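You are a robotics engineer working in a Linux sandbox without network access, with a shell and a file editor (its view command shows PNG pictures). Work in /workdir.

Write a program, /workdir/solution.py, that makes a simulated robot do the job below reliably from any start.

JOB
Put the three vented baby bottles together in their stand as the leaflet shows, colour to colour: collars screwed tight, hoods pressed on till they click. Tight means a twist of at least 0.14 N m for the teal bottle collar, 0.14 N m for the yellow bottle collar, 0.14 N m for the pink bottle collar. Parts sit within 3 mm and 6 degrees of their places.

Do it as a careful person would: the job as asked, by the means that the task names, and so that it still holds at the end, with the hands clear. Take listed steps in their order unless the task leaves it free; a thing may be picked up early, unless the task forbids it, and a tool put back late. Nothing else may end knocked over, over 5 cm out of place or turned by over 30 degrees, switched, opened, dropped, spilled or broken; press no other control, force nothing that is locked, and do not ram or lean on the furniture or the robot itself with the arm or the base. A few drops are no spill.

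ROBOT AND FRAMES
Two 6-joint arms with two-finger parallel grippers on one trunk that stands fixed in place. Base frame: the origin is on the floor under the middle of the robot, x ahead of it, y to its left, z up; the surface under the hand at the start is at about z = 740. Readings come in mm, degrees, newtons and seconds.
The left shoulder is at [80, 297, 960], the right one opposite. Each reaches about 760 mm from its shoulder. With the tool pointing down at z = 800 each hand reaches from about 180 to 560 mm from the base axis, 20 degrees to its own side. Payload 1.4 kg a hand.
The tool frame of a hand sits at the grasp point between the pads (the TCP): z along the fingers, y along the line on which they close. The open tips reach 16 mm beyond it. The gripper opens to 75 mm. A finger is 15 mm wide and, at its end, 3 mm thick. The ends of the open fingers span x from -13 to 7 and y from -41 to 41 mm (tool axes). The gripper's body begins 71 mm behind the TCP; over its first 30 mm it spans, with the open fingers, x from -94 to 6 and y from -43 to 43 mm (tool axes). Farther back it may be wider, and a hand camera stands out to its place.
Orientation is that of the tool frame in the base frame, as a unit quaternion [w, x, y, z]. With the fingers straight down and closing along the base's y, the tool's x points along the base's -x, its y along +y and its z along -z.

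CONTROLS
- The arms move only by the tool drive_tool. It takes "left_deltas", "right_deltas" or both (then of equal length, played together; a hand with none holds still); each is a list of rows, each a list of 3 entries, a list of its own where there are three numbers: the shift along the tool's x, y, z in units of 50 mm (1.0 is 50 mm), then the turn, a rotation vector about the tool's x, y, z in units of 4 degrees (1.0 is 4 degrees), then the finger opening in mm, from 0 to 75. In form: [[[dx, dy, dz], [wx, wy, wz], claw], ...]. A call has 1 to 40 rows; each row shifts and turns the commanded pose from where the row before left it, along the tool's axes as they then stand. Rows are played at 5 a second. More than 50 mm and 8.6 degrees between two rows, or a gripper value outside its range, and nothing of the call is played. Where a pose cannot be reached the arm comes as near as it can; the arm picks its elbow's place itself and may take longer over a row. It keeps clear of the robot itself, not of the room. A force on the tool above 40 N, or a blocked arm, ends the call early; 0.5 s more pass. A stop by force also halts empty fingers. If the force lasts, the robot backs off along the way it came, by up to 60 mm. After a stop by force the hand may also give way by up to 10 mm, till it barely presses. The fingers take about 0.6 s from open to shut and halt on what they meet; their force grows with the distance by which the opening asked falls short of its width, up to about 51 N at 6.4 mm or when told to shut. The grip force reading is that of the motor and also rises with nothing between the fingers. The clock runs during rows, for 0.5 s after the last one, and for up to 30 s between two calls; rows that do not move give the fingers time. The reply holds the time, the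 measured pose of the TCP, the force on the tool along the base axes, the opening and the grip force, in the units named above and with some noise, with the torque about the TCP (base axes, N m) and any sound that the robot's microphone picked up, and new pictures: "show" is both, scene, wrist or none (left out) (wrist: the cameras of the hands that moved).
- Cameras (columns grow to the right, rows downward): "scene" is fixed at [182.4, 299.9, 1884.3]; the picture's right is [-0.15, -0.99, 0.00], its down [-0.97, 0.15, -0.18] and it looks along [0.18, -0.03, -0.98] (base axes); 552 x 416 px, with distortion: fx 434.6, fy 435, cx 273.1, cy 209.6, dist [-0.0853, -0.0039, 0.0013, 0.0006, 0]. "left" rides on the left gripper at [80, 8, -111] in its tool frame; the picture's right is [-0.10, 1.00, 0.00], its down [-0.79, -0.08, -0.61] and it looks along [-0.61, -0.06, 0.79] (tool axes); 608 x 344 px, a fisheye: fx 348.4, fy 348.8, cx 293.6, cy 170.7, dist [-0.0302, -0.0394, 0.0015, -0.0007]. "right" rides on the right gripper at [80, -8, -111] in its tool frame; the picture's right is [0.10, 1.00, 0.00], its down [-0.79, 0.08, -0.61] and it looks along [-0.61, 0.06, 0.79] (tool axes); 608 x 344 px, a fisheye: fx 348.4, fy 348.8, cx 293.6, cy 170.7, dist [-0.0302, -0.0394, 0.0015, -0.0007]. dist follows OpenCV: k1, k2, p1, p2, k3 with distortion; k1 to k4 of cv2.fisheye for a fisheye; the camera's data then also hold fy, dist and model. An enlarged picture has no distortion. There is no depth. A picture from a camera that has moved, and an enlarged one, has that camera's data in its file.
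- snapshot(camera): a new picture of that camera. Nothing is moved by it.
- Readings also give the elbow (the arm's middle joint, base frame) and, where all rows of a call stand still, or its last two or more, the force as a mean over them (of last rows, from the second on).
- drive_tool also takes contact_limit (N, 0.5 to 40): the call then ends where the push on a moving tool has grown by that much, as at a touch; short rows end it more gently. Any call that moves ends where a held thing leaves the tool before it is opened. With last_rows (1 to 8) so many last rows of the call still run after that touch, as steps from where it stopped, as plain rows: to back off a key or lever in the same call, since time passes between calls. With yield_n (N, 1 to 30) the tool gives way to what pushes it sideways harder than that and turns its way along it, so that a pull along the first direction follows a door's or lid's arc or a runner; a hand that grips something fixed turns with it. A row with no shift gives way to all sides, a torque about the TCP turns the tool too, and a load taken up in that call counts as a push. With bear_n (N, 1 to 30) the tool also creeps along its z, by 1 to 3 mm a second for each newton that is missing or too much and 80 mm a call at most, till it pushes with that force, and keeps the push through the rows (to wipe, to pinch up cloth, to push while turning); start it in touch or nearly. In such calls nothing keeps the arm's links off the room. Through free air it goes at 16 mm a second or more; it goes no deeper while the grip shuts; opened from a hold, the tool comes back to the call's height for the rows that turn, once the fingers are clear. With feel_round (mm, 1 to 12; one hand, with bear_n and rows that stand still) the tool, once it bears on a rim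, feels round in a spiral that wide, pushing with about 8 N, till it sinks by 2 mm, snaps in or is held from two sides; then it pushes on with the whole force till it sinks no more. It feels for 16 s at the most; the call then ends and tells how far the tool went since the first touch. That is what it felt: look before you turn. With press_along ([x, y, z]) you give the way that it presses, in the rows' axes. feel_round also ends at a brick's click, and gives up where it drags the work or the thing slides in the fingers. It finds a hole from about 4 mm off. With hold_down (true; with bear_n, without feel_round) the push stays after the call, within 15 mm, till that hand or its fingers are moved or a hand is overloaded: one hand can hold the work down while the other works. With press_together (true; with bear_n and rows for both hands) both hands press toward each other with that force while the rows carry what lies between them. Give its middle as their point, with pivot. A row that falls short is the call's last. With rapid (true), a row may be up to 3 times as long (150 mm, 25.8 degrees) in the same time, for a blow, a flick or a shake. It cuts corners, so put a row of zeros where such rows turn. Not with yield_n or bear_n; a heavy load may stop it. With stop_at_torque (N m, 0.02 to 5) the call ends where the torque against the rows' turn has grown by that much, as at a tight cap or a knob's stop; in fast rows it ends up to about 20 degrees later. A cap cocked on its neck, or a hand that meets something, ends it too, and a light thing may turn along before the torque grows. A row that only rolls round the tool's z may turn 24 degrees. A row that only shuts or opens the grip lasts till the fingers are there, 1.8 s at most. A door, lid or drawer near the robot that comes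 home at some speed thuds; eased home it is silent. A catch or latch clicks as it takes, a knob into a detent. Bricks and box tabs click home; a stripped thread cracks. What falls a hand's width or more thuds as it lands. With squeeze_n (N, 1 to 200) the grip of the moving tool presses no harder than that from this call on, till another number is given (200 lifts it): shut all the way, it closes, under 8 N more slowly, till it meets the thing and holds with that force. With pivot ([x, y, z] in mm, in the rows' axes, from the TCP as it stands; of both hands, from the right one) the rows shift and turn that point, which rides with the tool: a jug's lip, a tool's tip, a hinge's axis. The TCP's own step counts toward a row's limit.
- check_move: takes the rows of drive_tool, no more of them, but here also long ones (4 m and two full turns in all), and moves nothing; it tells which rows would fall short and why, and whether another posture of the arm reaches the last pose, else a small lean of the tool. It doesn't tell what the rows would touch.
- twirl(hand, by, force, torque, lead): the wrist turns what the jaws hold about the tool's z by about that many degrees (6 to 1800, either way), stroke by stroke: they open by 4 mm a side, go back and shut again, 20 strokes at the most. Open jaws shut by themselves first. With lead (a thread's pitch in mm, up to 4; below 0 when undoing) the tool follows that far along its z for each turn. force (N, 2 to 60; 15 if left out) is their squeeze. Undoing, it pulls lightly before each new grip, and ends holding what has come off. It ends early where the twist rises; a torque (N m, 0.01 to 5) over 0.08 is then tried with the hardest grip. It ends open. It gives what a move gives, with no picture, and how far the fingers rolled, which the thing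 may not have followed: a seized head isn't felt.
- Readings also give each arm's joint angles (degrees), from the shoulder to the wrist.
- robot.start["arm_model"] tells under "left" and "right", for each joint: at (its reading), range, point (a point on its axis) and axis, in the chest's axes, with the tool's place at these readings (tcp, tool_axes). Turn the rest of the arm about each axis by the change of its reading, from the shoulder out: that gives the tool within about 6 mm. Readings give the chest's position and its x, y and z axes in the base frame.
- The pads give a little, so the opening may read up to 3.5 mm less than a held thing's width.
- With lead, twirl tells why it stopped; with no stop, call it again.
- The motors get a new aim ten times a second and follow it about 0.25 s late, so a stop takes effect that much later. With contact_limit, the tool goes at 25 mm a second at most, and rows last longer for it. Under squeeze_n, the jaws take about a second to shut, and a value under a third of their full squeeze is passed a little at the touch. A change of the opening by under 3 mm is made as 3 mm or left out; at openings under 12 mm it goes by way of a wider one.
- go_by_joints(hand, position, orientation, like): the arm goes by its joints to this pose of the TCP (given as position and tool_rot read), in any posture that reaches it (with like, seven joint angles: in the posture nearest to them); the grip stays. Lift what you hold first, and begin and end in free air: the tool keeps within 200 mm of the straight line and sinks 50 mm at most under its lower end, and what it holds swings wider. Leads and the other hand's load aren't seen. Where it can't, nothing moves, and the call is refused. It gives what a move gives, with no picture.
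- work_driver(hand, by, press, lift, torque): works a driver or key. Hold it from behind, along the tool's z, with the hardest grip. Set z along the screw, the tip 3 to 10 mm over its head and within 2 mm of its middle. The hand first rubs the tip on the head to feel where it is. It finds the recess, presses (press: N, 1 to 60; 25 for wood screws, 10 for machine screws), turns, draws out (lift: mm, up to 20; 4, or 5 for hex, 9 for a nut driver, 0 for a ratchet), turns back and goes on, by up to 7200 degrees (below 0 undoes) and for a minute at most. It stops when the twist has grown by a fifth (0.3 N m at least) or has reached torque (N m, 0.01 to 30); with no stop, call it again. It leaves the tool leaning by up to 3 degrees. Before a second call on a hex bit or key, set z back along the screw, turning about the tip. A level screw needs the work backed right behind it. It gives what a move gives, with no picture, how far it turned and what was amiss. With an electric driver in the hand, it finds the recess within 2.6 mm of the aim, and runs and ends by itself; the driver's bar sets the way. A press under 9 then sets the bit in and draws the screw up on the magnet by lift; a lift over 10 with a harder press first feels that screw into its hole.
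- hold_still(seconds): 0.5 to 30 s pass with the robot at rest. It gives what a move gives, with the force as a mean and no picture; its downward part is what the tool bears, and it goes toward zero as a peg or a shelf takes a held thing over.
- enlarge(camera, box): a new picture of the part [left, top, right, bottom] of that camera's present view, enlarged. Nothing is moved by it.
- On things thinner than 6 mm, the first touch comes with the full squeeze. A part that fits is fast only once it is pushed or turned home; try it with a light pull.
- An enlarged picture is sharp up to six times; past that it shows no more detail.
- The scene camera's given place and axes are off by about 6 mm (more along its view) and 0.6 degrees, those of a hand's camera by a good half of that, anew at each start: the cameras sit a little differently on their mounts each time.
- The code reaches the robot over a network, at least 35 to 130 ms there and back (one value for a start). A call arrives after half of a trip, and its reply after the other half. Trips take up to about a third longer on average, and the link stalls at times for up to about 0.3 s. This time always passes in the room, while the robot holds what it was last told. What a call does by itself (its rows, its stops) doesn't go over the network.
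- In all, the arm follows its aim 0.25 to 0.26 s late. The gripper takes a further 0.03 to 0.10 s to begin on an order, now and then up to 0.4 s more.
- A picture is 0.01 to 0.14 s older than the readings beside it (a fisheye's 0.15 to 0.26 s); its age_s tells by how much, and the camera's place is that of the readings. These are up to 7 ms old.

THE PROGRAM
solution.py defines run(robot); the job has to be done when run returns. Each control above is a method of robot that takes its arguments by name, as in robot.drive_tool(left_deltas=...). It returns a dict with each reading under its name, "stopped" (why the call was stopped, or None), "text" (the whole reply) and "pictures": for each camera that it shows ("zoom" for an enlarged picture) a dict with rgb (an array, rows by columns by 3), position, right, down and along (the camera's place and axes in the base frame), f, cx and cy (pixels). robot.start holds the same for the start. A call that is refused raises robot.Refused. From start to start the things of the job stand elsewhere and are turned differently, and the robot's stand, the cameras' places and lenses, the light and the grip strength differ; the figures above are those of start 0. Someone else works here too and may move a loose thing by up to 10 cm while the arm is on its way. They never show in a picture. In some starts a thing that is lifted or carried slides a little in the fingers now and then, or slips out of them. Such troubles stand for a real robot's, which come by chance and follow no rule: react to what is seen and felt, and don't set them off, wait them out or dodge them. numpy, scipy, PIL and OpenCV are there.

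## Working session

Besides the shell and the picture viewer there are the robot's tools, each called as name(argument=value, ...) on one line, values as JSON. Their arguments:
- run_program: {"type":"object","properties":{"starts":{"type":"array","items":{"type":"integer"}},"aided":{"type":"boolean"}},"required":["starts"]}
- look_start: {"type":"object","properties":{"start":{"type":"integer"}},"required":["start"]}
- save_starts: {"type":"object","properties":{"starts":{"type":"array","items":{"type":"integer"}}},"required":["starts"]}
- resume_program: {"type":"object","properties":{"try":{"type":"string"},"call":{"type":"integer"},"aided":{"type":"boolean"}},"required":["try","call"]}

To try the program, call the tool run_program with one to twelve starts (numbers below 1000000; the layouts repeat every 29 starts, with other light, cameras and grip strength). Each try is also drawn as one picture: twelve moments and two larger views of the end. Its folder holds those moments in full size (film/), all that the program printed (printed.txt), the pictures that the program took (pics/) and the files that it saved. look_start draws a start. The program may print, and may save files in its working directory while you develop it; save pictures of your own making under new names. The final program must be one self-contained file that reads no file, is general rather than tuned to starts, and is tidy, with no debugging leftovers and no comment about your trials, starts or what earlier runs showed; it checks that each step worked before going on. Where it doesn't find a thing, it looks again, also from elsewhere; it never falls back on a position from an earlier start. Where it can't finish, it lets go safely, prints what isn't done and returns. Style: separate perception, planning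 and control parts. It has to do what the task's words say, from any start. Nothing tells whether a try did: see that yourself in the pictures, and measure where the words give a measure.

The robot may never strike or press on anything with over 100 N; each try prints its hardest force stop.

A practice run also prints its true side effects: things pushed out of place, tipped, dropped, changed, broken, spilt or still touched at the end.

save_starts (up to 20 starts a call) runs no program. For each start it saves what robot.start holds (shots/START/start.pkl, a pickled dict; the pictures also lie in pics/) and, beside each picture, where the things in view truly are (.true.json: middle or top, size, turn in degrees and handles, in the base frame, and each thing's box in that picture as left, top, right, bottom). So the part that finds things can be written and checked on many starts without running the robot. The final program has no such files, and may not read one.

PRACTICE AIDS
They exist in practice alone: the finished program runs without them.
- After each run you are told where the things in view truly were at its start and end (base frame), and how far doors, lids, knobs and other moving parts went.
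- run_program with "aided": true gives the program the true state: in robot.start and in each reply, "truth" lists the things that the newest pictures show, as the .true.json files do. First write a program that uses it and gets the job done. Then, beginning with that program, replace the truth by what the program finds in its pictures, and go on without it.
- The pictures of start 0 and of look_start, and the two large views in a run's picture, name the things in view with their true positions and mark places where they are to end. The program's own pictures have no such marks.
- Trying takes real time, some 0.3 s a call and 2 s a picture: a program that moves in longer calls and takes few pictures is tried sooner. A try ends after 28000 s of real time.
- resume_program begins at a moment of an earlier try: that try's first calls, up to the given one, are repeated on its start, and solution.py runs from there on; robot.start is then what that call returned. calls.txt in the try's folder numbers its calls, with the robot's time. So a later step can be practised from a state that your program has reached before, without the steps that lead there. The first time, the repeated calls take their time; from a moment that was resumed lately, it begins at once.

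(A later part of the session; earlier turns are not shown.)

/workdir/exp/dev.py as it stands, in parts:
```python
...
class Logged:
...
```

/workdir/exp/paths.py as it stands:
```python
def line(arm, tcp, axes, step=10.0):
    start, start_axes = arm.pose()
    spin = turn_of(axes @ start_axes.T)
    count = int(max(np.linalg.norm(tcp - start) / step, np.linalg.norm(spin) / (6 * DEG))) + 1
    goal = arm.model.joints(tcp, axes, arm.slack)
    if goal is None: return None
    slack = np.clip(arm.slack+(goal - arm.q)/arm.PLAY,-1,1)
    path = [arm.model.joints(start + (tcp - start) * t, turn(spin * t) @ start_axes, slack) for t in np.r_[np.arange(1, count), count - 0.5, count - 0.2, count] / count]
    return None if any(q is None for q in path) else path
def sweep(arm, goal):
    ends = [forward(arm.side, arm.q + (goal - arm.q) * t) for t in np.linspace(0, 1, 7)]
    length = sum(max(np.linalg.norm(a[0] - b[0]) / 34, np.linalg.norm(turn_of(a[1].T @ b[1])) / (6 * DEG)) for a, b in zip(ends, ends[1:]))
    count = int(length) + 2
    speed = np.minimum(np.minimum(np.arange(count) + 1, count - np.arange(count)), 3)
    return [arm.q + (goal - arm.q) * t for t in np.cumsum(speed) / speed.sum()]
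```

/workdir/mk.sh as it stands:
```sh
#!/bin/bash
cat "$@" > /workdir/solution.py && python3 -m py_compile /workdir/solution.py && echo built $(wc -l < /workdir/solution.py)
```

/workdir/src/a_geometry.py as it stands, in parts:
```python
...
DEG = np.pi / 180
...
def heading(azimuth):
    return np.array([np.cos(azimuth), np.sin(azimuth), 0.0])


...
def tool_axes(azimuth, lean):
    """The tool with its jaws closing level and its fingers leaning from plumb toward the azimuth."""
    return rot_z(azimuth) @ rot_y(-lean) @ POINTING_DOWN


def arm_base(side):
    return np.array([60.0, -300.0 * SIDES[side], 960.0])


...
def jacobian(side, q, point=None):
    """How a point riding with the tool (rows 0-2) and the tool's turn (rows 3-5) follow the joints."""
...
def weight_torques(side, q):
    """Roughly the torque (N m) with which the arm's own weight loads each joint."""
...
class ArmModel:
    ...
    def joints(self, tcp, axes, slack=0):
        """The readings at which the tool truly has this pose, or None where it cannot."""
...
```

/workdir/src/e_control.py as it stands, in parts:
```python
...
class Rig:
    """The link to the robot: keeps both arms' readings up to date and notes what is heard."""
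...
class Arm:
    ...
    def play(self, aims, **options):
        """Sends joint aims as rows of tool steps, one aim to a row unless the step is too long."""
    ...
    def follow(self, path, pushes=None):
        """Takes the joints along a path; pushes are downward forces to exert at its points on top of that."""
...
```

```bash
cd /workdir && cat exp/asm.py exp/scr.py exp/e7.py exp/e5.py src/d_control.py tr.py mont.py; cat tmp/fing.py | head -60
```

```text
G=np.array([1.,0,10]); HG=dict(bottle=64,vent=83.5,teat=10,collar=9,hood=13); WID=dict(bottle=52,vent=14,teat=31,collar=50,hood=50.5); SQ=dict(bottle=25,vent=15,teat=8,collar=25,hood=20)
def look(A):
    v=View(A.robot.snapshot(camera=A.side)['pictures'][A.side]); v.eye,v.axes=A.model.camera(A.q,A.way); hide_fingers(v,*A.pose(),A.gap); return v
def goto(A,p,R):
    q=A.model.joints(np.array(p,float),R); A.follow(A.sweep(q))
def top(A,p,R,z):
    while A.model.joints(np.array([p[0],p[1],z+8]),R) is None and z>760: z-=5
    return z
def resync(A,q):
    p,R=forward(A.side,q); r=A.robot.go_by_joints(hand=A.side,position=p.tolist(),orientation=Rotation.from_matrix(R).as_quat()[[3,0,1,2]].tolist()); A.aim=(p,R); A.read(r)
def azi(A,p): d=p-arm_base(A.side); return np.arctan2(d[1],d[0])
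def pick(A,b,lean=0,daz=0):
    R=tool_axes(azi(A,b.foot)+daz,lean); tcp=b.at(HG[b.kind])-R@G; up=b.shape.height-HG[b.kind]+22
    goto(A,[tcp[0],tcp[1],top(A,tcp,R,930)],R); A.follow(A.line(tcp+[0,0,up+10],R,25),claw=min(75,WID[b.kind]+22)); A.follow(A.line(tcp+[0,0,up],R,5))
    v=look(A); f=Fit(v,b); print('pick',b,'seen',f.body.foot-b.foot,f.quality); b=f.body; tcp=b.at(HG[b.kind])-R@G
    A.follow(A.line(tcp+[0,0,10],R,7)); A.follow(A.line(tcp+[0,0,3],R,3)); A.follow(A.line(tcp,R,3)); print('  err',A.pose()[0]-tcp)
    A.grip(WID[b.kind]+6); A.grip(0,2,squeeze_n=SQ[b.kind]); show(A,'gripped'); p,R2=A.pose(); held=(R2.T@(b.foot-p),R2.T@UP)
    A.follow(A.line(p+[0,0,25],R,8)); v=look(A); p,R2=A.pose(); f=Fit(v,b.moved(p+R2@held[0],R2@held[1]),sway=4*DEG); overlay(v,[f.body],f'o_{A.robot.n}_held.png')
    h2=(R2.T@(f.body.foot-p),R2.T@f.body.axis); print('  in hand',held[0],held[1]/DEG,'->',h2[0],h2[1]/DEG,f.quality); near(A.robot,p)
    A.follow(A.line([p[0],p[1],top(A,p,R,950)],R,30)); return b,h2
def hold_pose(A,held,foot,R):
    R=swing(R@held[1],UP)@R; return foot-R@held[0],R
def hover(A,b,held,target,stack,seat_h,clear,lean=0,daz=0):
    R=tool_axes(azi(A,target.foot)+daz,lean); tcp,R=hold_pose(A,held,target.at(seat_h+clear),R)
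    goto(A,[tcp[0],tcp[1],max(950,tcp[2]+10)],R); A.follow(A.line(tcp+[0,0,8],R,20)); A.follow(A.line(tcp,R,4))
    v=look(A); p,R2=A.pose(); g=b.moved(p+R2@held[0],R2@held[1]); f=Fit(v,g,[target]+stack,sway=2*DEG); t=Fit(v,target,[f.body]+stack)
    overlay(v,[f.body,t.body]+stack,f'o_{A.robot.n}_hover.png'); print('hover held',f.body.foot-g.foot,f.body.axis/DEG,f.quality,'target',t.body.foot-target.foot,t.quality)
    held=(R2.T@(f.body.foot-p),R2.T@f.body.axis); tcp,R=hold_pose(A,held,t.body.at(seat_h),R)
    return tcp,R,held
def lower(A,tcp,R,hs):
    for h in hs: A.follow(A.line(tcp+[0,0,h],R,3),learn=h>2); print('  h',h,'err',A.pose()[0]-tcp-[0,0,h],'F',A.force)
def release(A,w):
    A.grip(min(75,w),2); p,R=A.pose(); A.follow(A.line(p+[0,0,15],R,5)); A.follow(A.line([p[0],p[1],950],R,30)); A.robot.snapshot(camera='scene'); near(A.robot,p)
class P(pickle.Pickler):
    def reducer_override(s,o):
        if type(o).__name__=='Shape' : return (str,('SHAPE',))
        if type(o).__module__=='<run_path>' and not isinstance(o,type):
            return (dict,([('__cls',type(o).__name__),('__vars',{k:v for k,v in vars(o).items() if k!='robot'})],))
        return NotImplemented
def revive(o,robot,memo):
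    if isinstance(o,dict) and '__cls' in o:
        if id(o) in memo: return memo[id(o)]
        c=globals()[o['__cls']]; x=c.__new__(c); memo[id(o)]=x; vars(x).update({k:revive(v,robot,memo) for k,v in o['__vars'].items()})
        if o['__cls']=='Body': x.shape=SHAPES[x.kind]
        else: x.robot=robot
        return x
    if isinstance(o,dict): return {k:revive(v,robot,memo) for k,v in o.items()}
    if isinstance(o,(list,tuple)): return type(o)(revive(v,robot,memo) for v in o)
    return o
def ck(robot,name,**kw):
    P(open(f'ck_{name}.pkl','wb')).dump(kw); print('CHECKPOINT',name,robot.n)
def load(robot,path): return revive(pickle.load(open(path,'rb')),robot,{})
LOG=[]
def log(A,tag):
    LOG.append(dict(tag=tag,side=A.side,q=A.q.copy(),aim=A.aimed_joints(),F=A.force,M=A.moment,way=A.way.copy())); save('log.pkl',LOG)
def orbit(A,centre,R0,pinch,a0,a1,dz0=0,dz1=0,press=0,rate=5,twist=0,rest=2):
    n=int(abs(a1-a0)/(rate*DEG))+2; sp=np.minimum(np.minimum(np.arange(n)+1,n-np.arange(n)),2); ts=np.cumsum(sp)/sp.sum()
    path=[];load=[]
    for t in ts:
        R=rot_z(-(a0+(a1-a0)*t))@R0; c=centre+UP*(dz0+(dz1-dz0)*t); q=A.model.joints(c-R@pinch,R); path.append(q)
        load.append(jacobian(A.side,q,c+forward(A.side,q)[0]-(c-R@pinch)).T@np.r_[0,0,-press*1e-3,0,0,-twist])
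    return A.follow(path,load=load,learn=False,rest=rest)
def st(robot,p,cam='left'):
    robot.snapshot(camera=cam); return ' '.join('%s z%d t%d y%d (%d,%d)'%(t['name'].split()[-1][:4],t['foot_top_z'][0],t['tilt'],t['yaw'],*t['centre'][:2]) for t in robot.truth if flat_distance(t['centre'],p)<30 and t['name'].split()[-1] in('bottle','collar','stand','hood'))
def orbit2(A,centre,R0,pinch,a0,a1,t0,t1,w0,w1,rate=4,rest=2,n=None):
    n=n or int(abs(a1-a0)/(rate*DEG))+2; sp=np.minimum(np.minimum(np.arange(n)+1,n-np.arange(n)),2); ts=np.cumsum(sp)/sp.sum()
    path=[];load=[]; piv=np.r_[centre[:2],760]
    for t in ts:
        T=turn(np.array(t0)*(1-t)+np.array(t1)*t); R=T@rot_z(-(a0+(a1-a0)*t))@R0; c=piv+T@(centre-piv); q=A.model.joints(c-R@pinch,R); path.append(q); w=np.array(w0)*(1-t)+np.array(w1)*t
        p,Rn=forward(A.side,q); load.append(jacobian(A.side,q,p+R@pinch).T@np.r_[w[:3]*1e-3,w[3:]])
    return A.follow(path,load=load,learn=False,rest=rest)
def run(robot):
    robot=Logged(robot); K=load(robot,'/workdir/runs/017_start0/ck_t.pkl'); A,B=K['arms']; tcp=K['tcp']; c=K['c']; R0=K['R0']; a=K['a']
    orbit(A,c,R0,G,a,a+.01); A.grip(66,2); orbit(A,c,R0,G,a,0,0,60); robot.snapshot(camera='scene')
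    T=truth_bodies(robot.truth); get=lambda k,p: min((b for b in T if b.kind==k),key=lambda b:flat_distance(b.foot,p))
    well=get('well',(444,245)); bottle=Body('bottle','yellow',well.at(8)); teat=Body('teat',None,bottle.at(110)); collar=Body('collar','yellow',bottle.at(96))
    goto(A,[420,150,960],tool_axes(-25*DEG,40*DEG))
    b,held=pick(A,get('hood',(650,23)),lean=42*DEG); show(A)
    goto(A,[430,150,960],tool_axes(-25*DEG,42*DEG))
    goto(B,[340,-60,870],tool_axes(65*DEG,58*DEG)); c=look(B).project(A.pose()[0]-[0,0,20]); robot.enlarge(camera='right',box=[int(c[0]-55),max(0,int(c[1]-55)),int(c[0]+55),int(c[1]+55)])
    goto(B,[380,90,850],tool_axes(60*DEG,58*DEG))
    tcp,R,held=hover(A,b,held,collar,[teat,bottle,well],13.8,48,lean=42*DEG); lower(A,tcp,R,(25,12,7,4))
    ck(robot,'hood',arms=[A,B],tcp=tcp,R=R,held=held,collar=collar)
    A.grip(0,2,squeeze_n=40); show(A,'sq')
    for f in (0,3,6,9,12,16,20,25):
        q=A.model.joints(tcp,R); p,Rn=forward(A.side,q); A.follow([q]*2,load=[jacobian(A.side,q,p+Rn@G).T@np.r_[0,0,-f*1e-3,0,0,0]]*2,learn=False)
        print('f',f,'e',A.pose()[0]-tcp,'F',A.force,st(robot,tcp,'right')[26:])
    q=A.model.joints(tcp,R); A.follow([q]*2); release(A,66); c=look(B).project(collar.at(20)); robot.enlarge(camera='right',box=[int(c[0]-55),max(0,int(c[1]-55)),int(c[0]+55),int(c[1]+55)])
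def run(robot):
    robot=Logged(robot); E=pickle.load(open('/workdir/tmp/err0.pkl','rb'))
    A=Arm(robot,'left'); B=Arm(robot,'right'); A.model.errors=E['left']; B.model.errors=E['right']
    B.follow(B.sweep(np.array([0,-20,125,60,0,0])*DEG))
    T=truth_bodies(robot.truth); get=lambda k,p: min((b for b in T if b.kind==k),key=lambda b:flat_distance(b.foot,p))
    well=get('well',(444,245))
    b,held=pick(A,get('bottle',(299,465)))
    tcp,R,held=hover(A,b,held,well,[],8,35); lower(A,tcp,R,(29,20,5,0,-3)); release(A,64)
    bottle=b.moved(well.at(8),UP)
    def exhibit(name):
        goto(A,[400,150,940],tool_axes(-25*DEG,0)); goto(B,[340,-60,870],tool_axes(65*DEG,58*DEG))
        c=look(B).project(A.pose()[0]-[0,0,20]); robot.enlarge(camera='right',box=[int(c[0]-55),max(0,int(c[1]-55)),int(c[0]+55),int(c[1]+55)]); print('exhibit',name,robot.n)
        B.follow(B.sweep(np.array([0,-20,125,60,0,0])*DEG))
    b,held=pick(A,get('vent',(335,330)),lean=15*DEG)
    tcp,R,held=hover(A,b,held,bottle,[well],108-70,78,lean=15*DEG); lower(A,tcp,R,(40,12,5,1,-2)); release(A,30)
    vent=b.moved(bottle.at(108-70),UP)
    b,held=pick(A,get('teat',(329,170))); exhibit('teat')
    tcp,R,held=hover(A,b,held,vent,[bottle,well],71.6,24); lower(A,tcp,R,(17,6,2,0,-2)); release(A,46)
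    teat=b.moved(vent.at(71.6),UP)
    b,held=pick(A,get('collar',(385,6))); exhibit('collar')
    tcp,R,held=hover(A,b,held,teat,[vent,bottle,well],0,45); lower(A,tcp,R,(25,8,2))
    ck(robot,'collar',arms=[A,B],b=b,held=held,teat=teat,vent=vent,bottle=bottle,well=well,T=T,tcp=tcp,R=R)
    lower(A,tcp,R,(-2,-6,-10,-14)); look(A); near(robot,tcp)

# ======================================================================================
# Control: one soft arm with friction in its joints.
# ======================================================================================

class Arm:
    """Drives one arm in joint space. Each joint's aim leads the joint by what its friction takes."""

    STIFFNESS = np.array([80.0, 80.0, 80.0, 10.0, 10.0, 10.0])
    FRICTION = np.array([0.33, 0.45, 1.15, 1.2, 0.92, 0.85]) * DEG
    FRICTION_BY_LOAD = np.array([0, 0.13, 0, 0.15, 0, 0]) * DEG
    SAG = np.array([0, -0.25, 0, -0.1, 0, 0]) * DEG
    LAG = np.array([0, 0, 0, 0.09, 0.09, 0.09])
    LEAST_STEP = np.array([0.03, 0.03, 0.03, 0.06, 0.08, 0.15]) * DEG

    def __init__(self, robot, side):
        self.robot, self.side = robot, side
        self.model = ArmModel(side)
        self.read(robot.start)
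        self.aim = forward(side, self.q)
        self.way = np.zeros(6)
        self.learnt = np.zeros((3, 6))
        self.claw = self.gap

    def read(self, reply):
        side, s = self.side, SIDES[self.side]
        j = reply[side + "_joint angles"]
        q = np.array([s * j[0], j[1], j[3], j[4], s * (j[5] - 90), s * j[6]]) * DEG
        shifts = jacobian(side, q)[:3]
        missing = np.array(reply[side + "_position"]) - forward(side, q)[0]
        self.q = q + shifts.T @ np.linalg.solve(shifts @ shifts.T + np.eye(3) * (0.2 / (0.03 * DEG)) ** 2, missing)
        self.gap = reply[side + "_finger_gap"]
        self.grip_force = reply[side + "_finger_force"]
        self.force = np.array(reply[side + "_wrist_force"])
        self.moment = np.array(reply[side + "_moment"])
        self.text = reply["text"]

    def pose(self):
        return self.model.tool(self.q, self.way)

    def aimed_joints(self):
        return inverse(self.side, *self.aim)

    def lead(self, q, way):
        friction = self.FRICTION + self.FRICTION_BY_LOAD * np.abs(weight_torques(self.side, q))
        return self.SAG + way * friction + self.learnt[way.astype(int), np.arange(6)]

    def play(self, aims, claws=None, **options):
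        """Sends joint aims, one to a row, and returns why the robot stopped early, if it did."""
        rows, poses = [], []
        tcp, axes = self.aim
        for q, claw in zip(aims, claws or [self.claw] * len(aims)):
            goal, goal_axes = forward(self.side, q)
            shift, spin = goal - tcp, turn_of(axes.T @ goal_axes)
            parts = int(max(np.linalg.norm(shift) / 49, np.linalg.norm(spin) / (8.5 * DEG))) + 1
            for _ in range(parts):
                rows.append([(axes.T @ shift / parts / 50).tolist(), (spin / parts / (4 * DEG)).tolist(), float(claw)])
                tcp, axes = tcp + shift / parts, axes @ turn(spin / parts)
                poses.append((tcp, axes))
        for first in range(0, len(rows), 40):
            last = min(first + 40, len(rows)) - 1
            reply = self.robot.drive_tool(**{self.side + "_deltas": rows[first:last + 1]}, **options)
            self.aim, self.claw = poses[last], rows[last][2]
            self.read(reply)
            if reply["stopped"]:
                return reply["stopped"]
        return None

    def follow(self, path, claw=None, rest=2, load=None, learn=True):
        """Takes the joints along a path. load: for each point, joint torques to exert on top."""
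        aims, before, lead = [], self.q, self.aimed_joints() - self.q
        moved = np.zeros(6, bool)
        for k, q in enumerate(path):
            going = np.abs(q - before) > self.LEAST_STEP
            self.way = np.where(going, np.sign(q - before), self.way)
            moved |= going
            before = np.where(going, q, before)
            lead = np.where(moved, self.lead(q, self.way), lead)
            aims.append(before + lead + (0 if load is None else load[k] / self.STIFFNESS))
        speed = np.gradient(np.array([self.q, *path, path[-1]]), 0.2, axis=0)[1:-1]
        aims = list(aims + speed * self.LAG) + aims[-1:] * rest
        stopped = self.play(aims, None if claw is None else [claw] * len(aims))
        if learn and not stopped:
            short = np.clip(before - self.q, -0.7 * DEG, 0.7 * DEG)
            self.learnt[self.way.astype(int), np.arange(6)] += 0.5 * short * moved
        return stopped

    def line(self, tcp, axes, step=10.0):
        """A joint path along a straight line from the present pose."""
        start, start_axes = self.pose()
        spin = turn_of(axes @ start_axes.T)
        count = int(max(np.linalg.norm(tcp - start) / step, np.linalg.norm(spin) / (6 * DEG))) + 1
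        goal = self.model.joints(tcp, axes, self.way)
        if goal is None:
            return None
        way = np.where(np.abs(goal - self.q) > 0.25 * DEG, np.sign(goal - self.q), self.way)
        path = [self.model.joints(start + (tcp - start) * t, turn(spin * t) @ start_axes, way)
                for t in np.r_[np.arange(1, count), count - 0.5, count - 0.2, count] / count]
        return None if any(q is None for q in path) else path

    def sweep(self, goal):
        """A smooth joint path from the present angles to the goal."""
        ends = [forward(self.side, self.q + (goal - self.q) * t) for t in np.linspace(0, 1, 7)]
        length = sum(max(np.linalg.norm(a[0] - b[0]) / 34, np.linalg.norm(turn_of(a[1].T @ b[1])) / (6 * DEG))
                     for a, b in zip(ends, ends[1:]))
        count = int(length) + 2
        speed = np.minimum(np.minimum(np.arange(count) + 1, count - np.arange(count)), 3)
        return [self.q + (goal - self.q) * t for t in np.cumsum(speed) / speed.sum()]

    def grip(self, opening, rows=1, **options):
        return self.play([self.aimed_joints()] * rows, [opening] * rows, **options)

import json,pickle,numpy as np
for i in range(20):
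    s=pickle.load(open(f'shots/{i}/start.pkl','rb'))
    T={}
    for c in ('scene','left','right'):
        for t in json.load(open(f'shots/{i}/pics/000_{c}.true.json'))['things']:
            T[(t['name'],tuple(t['centre']))]=t
    print('---',i,len(T),'cam',s['pictures']['scene']['position'],'f',s['pictures']['scene']['f'],s['left_position'],s['right_position'], s['chest position'])
    print('; '.join(f"{k[0].replace(' bottle collar',' C').replace(' teat hood',' H').replace(' vented bottle',' B')} {int(k[1][0])},{int(k[1][1])},{int(k[1][2])}"+(f" yaw{t['yaw']:.0f}" if 'stand' in k[0] else '')+(f" TILT{t['tilt']}" if t['tilt'] else '') for k,t in sorted(T.items(),key=lambda kv:kv[0][0][::-1])))
import sys, cv2, numpy as np
def montage(files, cols, out, scale=1.0, label=True):
    ims=[cv2.imread(f) if isinstance(f,str) else f for f in files]
    ims=[cv2.resize(i,None,fx=scale,fy=scale,interpolation=cv2.INTER_AREA if scale<1 else cv2.INTER_CUBIC) for i in ims]
    h=max(i.shape[0] for i in ims); w=max(i.shape[1] for i in ims)
    rows=(len(ims)+cols-1)//cols
    M=np.zeros((rows*h,cols*w,3),np.uint8)
    for k,i in enumerate(ims):
        r,c=divmod(k,cols); M[r*h:r*h+i.shape[0],c*w:c*w+i.shape[1]]=i
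        if label and isinstance(files[k],str):
            cv2.putText(M,files[k].split('/')[-1][:-4],(c*w+3,r*h+14),0,0.45,(0,0,255),1)
    cv2.imwrite(out,M)
if __name__=="__main__":
    montage(sys.argv[4:],int(sys.argv[2]),sys.argv[1],float(sys.argv[3]))
import sys; sys.path.insert(0,'exp'); sys.path.insert(0,'.')
from base import *; from vis import *; from mont import montage
np.set_printoptions(precision=2,suppress=True,linewidth=170)
def mount0(side):
    s=SIGN[side]; u,_,v=np.linalg.svd(np.array([[.098*s,.995,0],[-.787,.078*s,-.612],[-.609,.06*s,.791]]).T); return np.array([80.5,-8.*s,-111]),u@v
# polyline along the outline: outer front edge, tip, inner back edge
V=np.array([(7,26,-50),(7,17,-32),(7,11,-18),(7,6.5,-2),(7,3,14),(7,2,16),(7,0,16),(-4,0,16),(-20,0,-1),(-36,0,-22)],float); V0=V.copy()
views=[]; mounts={}
for d in pickle.load(open('runs/006_start0/grip.pkl','rb')):
    if d['tag']=='gap' and d['gap']>20:
        c=Cam(d['pic']); views.append(((0,d['side']),c,d['gap'],1)); z=Cam(d['zoom']); z.c=z.c+1.45; views.append(((0,d['side']),z,d['gap'],2.7))
for i in range(20):
    s=pickle.load(open(f'shots/{i}/start.pkl','rb'))
    for side in SIGN: views.append(((i,side),Cam(s['pictures'][side]),75,1))
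keys=sorted({v[0] for v in views}); X={k:np.zeros(6) for k in keys}
def samples(cam,gap):
    a=[];t=[];sg=[]
    for i in range(len(V)-1):
        m=max(2,int(np.linalg.norm(V[i+1]-V[i])/1.2))
        for s in (-1,1): a+=[i]*m; t+=list((np.arange(m)+.5)/m); sg+=[s]*m
    a=np.array(a);t=np.array(t)[:,None];S=np.column_stack([np.ones(len(a)),sg,np.ones(len(a))])
    W=(V[a]*(1-t)+V[a+1]*t+[0,gap/2,0])*S; T=(V[a+1]-V[a])*S; uv=cam.proj(W); tt=cam.proj(W+.01*T)-uv; tt/=np.linalg.norm(tt,axis=1,keepdims=True)
    ok=cam.inside(uv,3)&((a<6)|(np.abs(W[:,1]-cam.pos[1])>10)&((W[:,1]-cam.pos[1])*S[:,1]>0))
    return {k:x[ok] for k,x in dict(W=W,uv=uv,tt=tt,n=np.stack([tt[:,1],-tt[:,0]],1),a=a,t=t,S=S).items()}
n=6*len(keys)+V.size; o=6*len(keys)
for it,rng in enumerate((12,10,8,6,4,3,3,2,2,2)):
    H=np.zeros((n,n)); g=np.zeros(n); rs=[]; ims=[]
    for k,cam,gap,zf in views:
        m0,M0=mount0(k[1]); cam.pos=m0+X[k][:3]; cam.R=rv(X[k][3:])@M0
        E=samples(cam,gap); off,w=find_edges(cam,E,rng*zf); J=proj_jac(cam,E['W'],E['n']); m=len(off); A=np.zeros((m,n)); i=keys.index(k)*6
        A[:,i:i+6]=np.hstack([-J,-np.cross(E['W']-cam.pos,J)])
        if it>1:
            for c in range(3): A[np.arange(m),o+3*E['a']+c]=J[:,c]*E['S'][:,c]*(1-E['t'][:,0]); A[np.arange(m),o+3*E['a']+3+c]=J[:,c]*E['S'][:,c]*E['t'][:,0]
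        ww=w/(1+(off/(zf*rng/3))**2)/zf; H+=A.T@(A*ww[:,None]); g+=A.T@(ww*off); rs.append(off[w>.5]/zf); ims.append((cam,E))
    pr=np.r_[np.tile([1/9]*3+[1/np.radians(.35)**2]*3,len(keys)),np.full(V.size,.5)]; pr[o+3*6+1]=100; pm=np.r_[-np.concatenate([X[k] for k in keys]),(V0-V).ravel()]
    x=np.linalg.solve(H+np.diag(pr),g+pr*pm)
    for i,k in enumerate(keys): X[k]+=x[6*i:6*i+6]
    V+=x[o:].reshape(-1,3); print(it,np.median(np.abs(np.concatenate(rs))).round(3),end='; ')
print(V.round(1).tolist())
for side in SIGN:
    A=np.array([X[k] for k in keys if k[1]==side])*np.r_[1,1,1,57.3,57.3,57.3]; print(side,'start0',A[0],'mean',A.mean(0),'std',A.std(0))
montage([draw(*ims[i]) for i in (1,7,9)],3,'tmp/m.png')
```

```bash
cd /workdir && python3 tr.py 2>&1 | head -120; python3 mont.py tmp/m.png 4 0.9 $(for i in 0 1 2 3 4 5 6 7 8 9 10 11; do echo shots/$i/pics/000_scene.png; done); ls shots/0 shots/0/pics
```

```text
--- 0 16 cam [ 182.4  299.9 1884.3] f 434.6 [302.4, 256.9, 993.3] [268.9, -39.6, 959.8] [0.0, -0.0, 960.0]
bottle stand 444,245,756 yaw85; pink H 570,56,762; teal H 594,290,762; yellow H 650,23,762; vent tube 626,656,783; vent tube 582,455,783; vent tube 335,330,783; pink B 424,497,794; teal B 423,639,794; yellow B 299,465,794; pink C 436,-94,750; teal C 252,-136,750; yellow C 385,6,750; latex teat 300,27,760; latex teat 329,170,760; latex teat 255,128,760
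--- 1 16 cam [ 140.5 -133.1 1884. ] f 390.0 [316.8, 98.1, 959.6] [307.7, -124.8, 958.0] [-0.1, 0.1, 960.0]
bottle stand 420,99,756 yaw-90; pink H 528,2,762; teal H 558,-140,762; yellow H 484,-387,762; vent tube 239,213,783; vent tube 262,341,783; vent tube 491,500,783; pink B 363,427,794; teal B 270,411,794; yellow B 534,137,794; pink C 319,-361,750; teal C 296,-234,750; yellow C 281,-26,750; latex teat 189,-92,760; latex teat 539,-253,760; latex teat 225,103,760
--- 2 16 cam [ 235.5  108.9 1843.3] f 473.5 [308.2, 248.7, 977.0] [266.1, -46.2, 958.1] [-0.1, -0.0, 959.9]
bottle stand 483,249,756 yaw-94; pink H 556,-241,762; teal H 326,-215,762; yellow H 459,-40,762; vent tube 541,517,783; vent tube 573,646,783; vent tube 498,663,783; pink B 377,355,794; teal B 452,462,794; yellow B 331,459,794; pink C 306,222,750; teal C 631,-112,750; yellow C 599,229,750; latex teat 670,71,760; latex teat 353,130,760; latex teat 451,49,760
--- 3 16 cam [  38.3 -195.8 2222.3] f 516.4 [215.4, 503.6, 985.6] [289.2, -410.5, 955.1] [0.2, -0.1, 960.0]
bottle stand 526,250,756 yaw7; pink H 488,-187,762; teal H 591,21,762; yellow H 594,-224,762; vent tube 664,530,783; vent tube 347,499,783; vent tube 620,595,783; pink B 441,490,794; teal B 405,580,794; yellow B 371,368,794; pink C 654,126,750; teal C 677,-173,750; yellow C 377,89,750; latex teat 299,253,760; latex teat 397,-17,760; latex teat 467,105,760
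--- 4 16 cam [  17.5  282.5 2183.6] f 516.4 [292.3, 270.1, 985.1] [268.9, -24.8, 958.7] [0.2, 0.1, 959.9]
bottle stand 450,233,756 yaw-86; pink H 565,213,762; teal H 587,-76,762; yellow H 538,-262,762; vent tube 472,607,783; vent tube 614,495,783; vent tube 547,286,783; pink B 393,417,794; teal B 237,334,794; yellow B 338,156,794; pink C 551,83,750; teal C 257,93,750; yellow C 247,175,750; latex teat 336,-79,760; latex teat 479,1,760; latex teat 397,2,760
--- 5 16 cam [ 163.9 -180.9 1801.7] f 427.8 [261.2, 463.8, 955.5] [316.6, -103.4, 958.7] [0.1, 0.1, 960.1]
bottle stand 479,170,756 yaw78; pink H 353,115,762; teal H 268,-187,762; yellow H 487,-87,762; vent tube 500,525,798 TILT9; vent tube 317,496,783; vent tube 418,541,783; pink B 399,440,794; teal B 700,421,794; yellow B 268,161,794; pink C 346,-303,750; teal C 386,-24,750; yellow C 255,70,750; latex teat 669,-212,760; latex teat 530,-214,760; latex teat 615,-103,760
--- 6 16 cam [ 118.6  220.5 1833.3] f 442.0 [296.5, 398.3, 951.2] [315.6, -237.4, 957.5] [0.0, -0.1, 960.1]
bottle stand 334,43,756 yaw-96; pink H 431,-292,762; teal H 296,-189,762; yellow H 472,37,762; vent tube 557,259,783; vent tube 375,474,783; vent tube 618,408,783; pink B 460,233,794; teal B 318,252,794; yellow B 332,352,794; pink C 425,-164,750; teal C 526,-84,750; yellow C 647,-135,750; latex teat 318,-253,760; latex teat 525,-222,760; latex teat 748,-180,760
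--- 7 16 cam [ 134.1  476.8 1825.6] f 411.7 [258.9, 469.4, 1009.5] [312.6, -122.4, 958.1] [-0.1, 0.1, 960.1]
bottle stand 459,205,756 yaw96; pink H 437,-203,762; teal H 290,125,762; yellow H 471,-68,762; vent tube 413,560,783; vent tube 562,387,783; vent tube 590,305,783; pink B 273,564,794; teal B 640,547,794; yellow B 281,353,794; pink C 598,-132,750; teal C 346,-179,750; yellow C 334,20,750; latex teat 344,-47,760; latex teat 565,33,760; latex teat 254,-125,760
--- 8 16 cam [ 303.5  426.  1794. ] f 381.3 [289.3, 422.7, 1002.0] [339.9, -204.9, 958.3] [-0.1, -0.2, 960.1]
bottle stand 380,82,756 yaw-135; pink H 509,-227,762; teal H 586,63,762; yellow H 428,-323,762; vent tube 497,463,783; vent tube 457,548,783; vent tube 636,481,783; pink B 406,318,794; teal B 309,255,794; yellow B 616,281,794; pink C 611,-98,750; teal C 524,262,750; yellow C 302,-218,750; latex teat 602,-24,760; latex teat 452,-114,760; latex teat 385,-146,760
--- 9 16 cam [  43.    95.6 2175. ] f 516.4 [262.5, 458.3, 997.0] [302.9, -137.3, 998.8] [0.0, 0.0, 960.0]
bottle stand 501,110,756 yaw2; pink H 585,-190,762; teal H 582,-13,762; yellow H 537,-302,762; vent tube 637,492,783; vent tube 458,232,783; vent tube 657,425,783; pink B 333,518,794; teal B 603,248,794; yellow B 433,387,794; pink C 383,-88,750; teal C 471,-150,750; yellow C 375,-296,750; latex teat 320,235,760; latex teat 281,-98,760; latex teat 329,106,760
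--- 10 16 cam [ -23.5  900.9 1761.8] f 516.4 [308.0, 125.4, 958.1] [303.5, -137.7, 957.1] [-0.0, -0.1, 960.1]
bottle stand 484,90,756 yaw-90; pink H 702,-247,762; teal H 524,-278,762; yellow H 609,-51,762; vent tube 607,292,783; vent tube 611,144,783; vent tube 562,416,755 TILT73; pink B 472,280,794; teal B 432,384,794; yellow B 298,325,794; pink C 388,-66,750; teal C 372,-262,750; yellow C 335,180,750; latex teat 315,-150,760; latex teat 314,-349,760; latex teat 366,66,760
--- 11 16 cam [-154.1  765.1 1400.6] f 463.6 [305.4, 143.1, 1021.4] [302.5, -137.6, 958.9] [0.1, -0.1, 960.0]
bottle stand 588,97,756 yaw-84; pink H 513,-240,762; teal H 605,-279,762; yellow H 614,-150,762; vent tube 515,578,799 TILT1; vent tube 589,380,783; vent tube 649,476,783; pink B 353,440,794; teal B 480,252,794; yellow B 370,342,794; pink C 367,-223,750; teal C 373,-75,750; yellow C 340,114,750; latex teat 426,144,760; latex teat 330,36,760; latex teat 531,-114,760
--- 12 16 cam [ 162.   -75.1 1801.6] f 430.9 [292.7, 407.0, 956.2] [311.4, -244.3, 981.2] [0.1, -0.0, 959.9]
bottle stand 360,34,756 yaw-177; pink H 231,-192,762; teal H 547,-17,762; yellow H 479,-133,762; vent tube 347,519,783; vent tube 529,510,783; vent tube 362,296,783; pink B 558,250,794; teal B 344,199,794; yellow B 394,435,794; pink C 385,-75,750; teal C 576,123,750; yellow C 464,197,750; latex teat 351,-292,760; latex teat 515,-285,760; latex teat 367,-158,760
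--- 13 16 cam [ 164.6  188.4 1859.4] f 415.9 [314.8, 105.3, 958.0] [328.0, -220.2, 988.7] [-0.0, 0.2, 960.1]
bottle stand 445,149,756 yaw-92; pink H 411,-190,762; teal H 301,-220,762; yellow H 553,-110,762; vent tube 547,553,783; vent tube 405,357,783; vent tube 462,440,783; pink B 328,276,794; teal B 253,502,794; yellow B 560,88,794; pink C 250,-58,750; teal C 342,81,750; yellow C 403,-86,750; latex teat 259,49,760; latex teat 509,-228,760; latex teat 374,-273,760
--- 14 16 cam [ 133.6  186.1 1870.1] f 443.9 [312.6, 538.7, 958.2] [324.7, -81.4, 958.6] [-0.0, 0.1, 959.9]
bottle stand 438,147,756 yaw-92; pink H 534,-149,762; teal H 291,119,762; yellow H 410,-304,762; vent tube 355,544,783; vent tube 518,366,799; vent tube 460,314,783; pink B 616,484,794; teal B 530,585,794; yellow B 260,435,794; pink C 395,-138,750; teal C 261,-319,750; yellow C 570,249,750; latex teat 443,-37,760; latex teat 537,70,760; latex teat 506,-226,760
--- 15 16 cam [ 187.9 -160.8 1808.1] f 410.3 [312.6, 112.3, 984.1] [304.6, -133.7, 958.3] [-0.0, 0.0, 960.0]
bottle stand 440,174,756 yaw-1; pink H 640,-224,762; teal H 263,138,762; yellow H 493,-155,762; vent tube 439,510,783; vent tube 549,452,783; vent tube 564,376,783; pink B 338,298,794; teal B 247,331,794; yellow B 254,444,794; pink C 511,-75,750; teal C 365,29,750; yellow C 456,14,750; latex teat 221,64,760; latex teat 400,-268,760; latex teat 322,-112,760
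--- 16 16 cam [ 197.2 -111.5 1877.1] f 441.8 [275.0, 14.2, 960.3] [327.9, -221.8, 957.2] [-0.0, 0.1, 959.9]
bottle stand 499,-73,756 yaw-130; pink H 263,-198,762; teal H 265,-362,762; yellow H 605,-379,762; vent tube 439,311,783; vent tube 296,324,783; vent tube 235,206,783; pink B 509,105,794; teal B 654,292,794; yellow B 378,178,794; pink C 458,-451,750; teal C 450,-310,750; yellow C 564,-260,750; latex teat 266,127,760; latex teat 279,-277,760; latex teat 289,-49,760
--- 17 16 cam [  64.5  744.4 1568.1] f 510.6 [345.5, 193.1, 958.1] [307.1, -127.9, 958.1] [0.0, -0.0, 960.2]
bottle stand 405,267,756 yaw-178; pink H 480,-300,762; teal H 500,13,762; yellow H 630,-23,762; vent tube 433,573,783; vent tube 654,550,783; vent tube 398,122,783; pink B 630,245,794; teal B 465,424,794; yellow B 297,94,794; pink C 317,-187,750; teal C 544,-162,750; yellow C 479,132,750; latex teat 385,-30,760; latex teat 600,160,760; latex teat 465,-176,760
--- 18 16 cam [ 285.1  416.  1869.8] f 455.9 [342.0, 198.3, 958.5] [277.7, -441.6, 997.4] [0.1, -0.1, 959.9]
bottle stand 626,160,756 yaw-84; pink H 418,-277,762; teal H 565,-75,762; yellow H 658,-37,762; vent tube 479,303,783; vent tube 481,235,783; vent tube 479,598,783; pink B 500,376,794; teal B 454,459,794; yellow B 391,271,794; pink C 750,-184,750; teal C 413,-152,750; yellow C 485,170,750; latex teat 412,-36,760; latex teat 519,8,760; latex teat 395,144,760
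--- 19 16 cam [ 290.3  -20.7 1900.4] f 443.0 [290.4, 408.8, 956.0] [346.9, -243.1, 998.7] [0.2, 0.1, 960.1]
bottle stand 553,74,756 yaw-80; pink H 357,-190,762; teal H 532,-124,762; yellow H 686,-267,762; vent tube 378,180,783; vent tube 470,364,783; vent tube 541,443,783; pink B 677,-21,794; teal B 705,360,794; yellow B 448,257,794; pink C 526,-324,750; teal C 502,-247,750; yellow C 447,-162,750; latex teat 618,-160,760; latex teat 368,-37,760; latex teat 433,-415,760
shots/0:
pics
start.pkl

shots/0/pics:
000_left.json
000_left.png
000_left.true.json
000_right.json
000_right.png
000_right.true.json
000_scene.json
000_scene.png
000_scene.true.json
```

View /workdir/tmp/m.png

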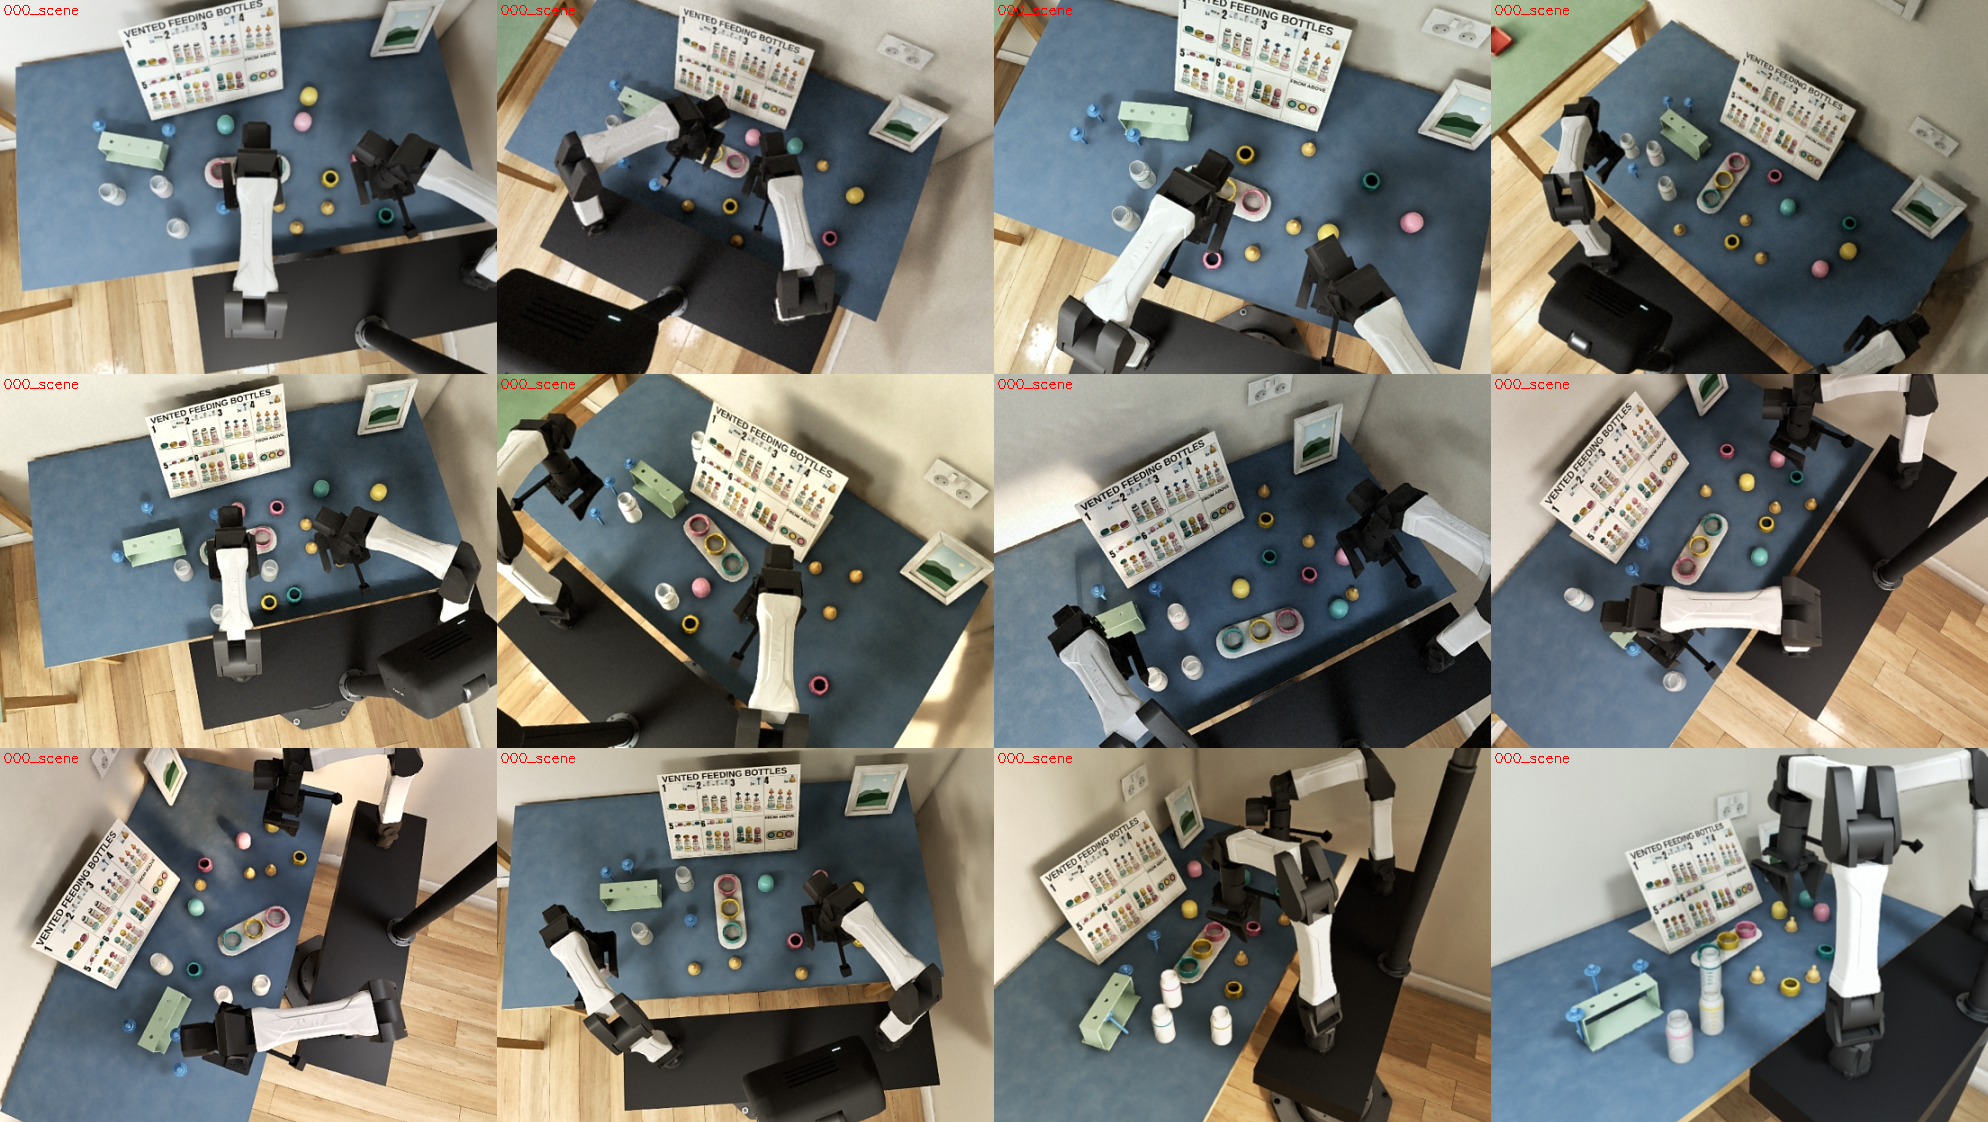

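```bash
cd /workdir && cat > exp/e10.py <<'EOF'
def run(robot):
    robot=Logged(robot); rig=Rig(robot); A=rig.arms['left']; B=rig.arms['right']; B.follow(sweep(B,np.array([0,-25,130,60,0,0])*DEG)); out=[]
    R=tool_axes(-10*DEG,20*DEG); p=arm_base('left')+heading(-10*DEG)*430; p[2]=900
    A.follow(sweep(A,A.model.joints(p,R))); f=open('l.txt','w')
    for j in range(5):
        e=np.eye(6)[j]; F=A.FRICTION+A.FRICTION_BY_LOAD*np.abs(weight_torques('left',A.q))
        for s in (1,-1):
            for frac in (0.3,0.6,0.8,1.0,1.2,1.5,0.6):
                q0=A.q.copy(); p0=np.array(robot.last['left_position']); J=jacobian('left',q0)[:3,j]; d=lambda: (np.array(robot.last['left_position'])-p0)@J/(J@J)/DEG
                A.play([q0+A.SAG+e*s*frac*F]); a=d(); A.play([q0+A.SAG+e*s*frac*F]); b=d(); A.play([q0+A.SAG+e*s*frac*F]*4); c=d(); A.play([A.q+A.SAG]); r=d(); A.play([A.q+A.SAG]*3); r2=d()
                print('j%d F%.2f lead %+.2f: %+.3f %+.3f %+.3f relax %+.3f %+.3f  t%.1f'%(j+1,F[j]/DEG,s*frac*F[j]/DEG,a,b,c,r,r2,robot.clock),(A.q-q0)/DEG,file=f)
    f.close()
EOF
./mk.sh src/a_geometry.py src/b_vision.py src/e_control.py exp/dev.py exp/paths.py exp/e10.py
```

```text
built 641
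```

run_program(starts=[0,6])

```text
start 0: the program ran to its end; ended at 346 s after 352 calls; force stops 0; side effects: none; picture: runs/022_start0/film.png
truly, at the start (base frame, mm): bottle stand middle [444.0, 245.0, 756.0], turned 85.0 degrees; teal vented bottle middle [423.0, 639.0, 794.0], turned 60.0 degrees; vent tube middle [626.0, 656.0, 783.0], turned 173.0 degrees; latex teat middle [300.0, 27.0, 760.0], turned 37.0 degrees; yellow vented bottle middle [299.0, 465.0, 794.0], turned 74.0 degrees; vent tube middle [582.0, 455.0, 783.0], turned 102.0 degrees; latex teat middle [329.0, 170.0, 760.0], turned -167.0 degrees; pink vented bottle middle [424.0, 497.0, 794.0], turned -78.0 degrees; vent tube middle [335.0, 330.0, 783.0], turned -121.0 degrees; latex teat middle [255.0, 128.0, 760.0], turned 61.0 degrees; teal bottle collar middle [252.0, -136.0, 750.0], turned -161.0 degrees; teal teat hood middle [594.0, 290.0, 762.0], turned -146.0 degrees; yellow bottle collar middle [385.0, 6.0, 750.0], turned -10.0 degrees; yellow teat hood middle [650.0, 23.0, 762.0], turned 76.0 degrees; pink bottle collar middle [436.0, -94.0, 750.0], turned -128.0 degrees; pink teat hood middle [570.0, 56.0, 762.0], turned -10.0 degrees
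truly, at the end (base frame, mm): bottle stand middle [444.0, 245.0, 756.0], turned 85.0 degrees; teal vented bottle middle [423.0, 639.0, 794.0], turned 60.0 degrees; vent tube middle [626.0, 656.0, 783.0], turned 173.0 degrees; latex teat middle [300.0, 27.0, 760.0], turned 37.0 degrees; yellow vented bottle middle [299.0, 465.0, 794.0], turned 74.0 degrees; vent tube middle [582.0, 455.0, 783.0], turned 102.0 degrees; latex teat middle [329.0, 170.0, 760.0], turned -167.0 degrees; pink vented bottle middle [424.0, 497.0, 794.0], turned -78.0 degrees; vent tube middle [335.0, 330.0, 783.0], turned -121.0 degrees; latex teat middle [255.0, 128.0, 760.0], turned 61.0 degrees; teal bottle collar middle [252.0, -136.0, 750.0], turned -161.0 degrees; teal teat hood middle [594.0, 290.0, 762.0], turned -146.0 degrees; yellow bottle collar middle [385.0, 6.0, 750.0], turned -10.0 degrees; yellow teat hood middle [650.0, 23.0, 762.0], turned 76.0 degrees; pink bottle collar middle [436.0, -94.0, 750.0], turned -128.0 degrees; pink teat hood middle [570.0, 56.0, 762.0], turned -10.0 degrees

start 6: the program ran to its end; ended at 343 s after 352 calls; force stops 0; side effects: none; picture: runs/022_start6/film.png
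truly, at the start (base frame, mm): bottle stand middle [334.0, 43.0, 756.0], turned -96.0 degrees; teal vented bottle middle [318.0, 252.0, 794.0], turned 128.0 degrees; vent tube middle [557.0, 259.0, 783.0], turned -14.0 degrees; latex teat middle [318.0, -253.0, 760.0], turned -5.0 degrees; yellow vented bottle middle [332.0, 352.0, 794.0], turned 96.0 degrees; vent tube middle [375.0, 474.0, 783.0], turned -129.0 degrees; latex teat middle [525.0, -222.0, 760.0], turned 70.0 degrees; pink vented bottle middle [460.0, 233.0, 794.0], turned -101.0 degrees; vent tube middle [618.0, 408.0, 783.0], turned -70.0 degrees; latex teat middle [748.0, -180.0, 760.0], turned -108.0 degrees; teal bottle collar middle [526.0, -84.0, 750.0], turned -22.0 degrees; teal teat hood middle [296.0, -189.0, 762.0], turned -95.0 degrees; yellow bottle collar middle [647.0, -135.0, 750.0], turned 162.0 degrees; yellow teat hood middle [472.0, 37.0, 762.0], turned 179.0 degrees; pink bottle collar middle [425.0, -164.0, 750.0], turned 173.0 degrees; pink teat hood middle [431.0, -292.0, 762.0], turned 166.0 degrees
truly, at the end (base frame, mm): bottle stand middle [334.0, 43.0, 756.0], turned -96.0 degrees; teal vented bottle middle [318.0, 252.0, 794.0], turned 128.0 degrees; vent tube middle [557.0, 259.0, 783.0], turned -14.0 degrees; latex teat middle [318.0, -253.0, 760.0], turned -5.0 degrees; yellow vented bottle middle [332.0, 352.0, 794.0], turned 96.0 degrees; vent tube middle [375.0, 474.0, 783.0], turned -129.0 degrees; latex teat middle [525.0, -222.0, 760.0], turned 70.0 degrees; pink vented bottle middle [460.0, 233.0, 794.0], turned -101.0 degrees; vent tube middle [618.0, 408.0, 783.0], turned -70.0 degrees; latex teat middle [748.0, -180.0, 760.0], turned -108.0 degrees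; teal bottle collar middle [526.0, -84.0, 750.0], turned -22.0 degrees; teal teat hood middle [296.0, -189.0, 762.0], turned -95.0 degrees; yellow bottle collar middle [647.0, -135.0, 750.0], turned 162.0 degrees; yellow teat hood middle [472.0, 37.0, 762.0], turned 179.0 degrees; pink bottle collar middle [425.0, -164.0, 750.0], turned 173.0 degrees; pink teat hood middle [431.0, -292.0, 762.0], turned 166.0 degrees
```

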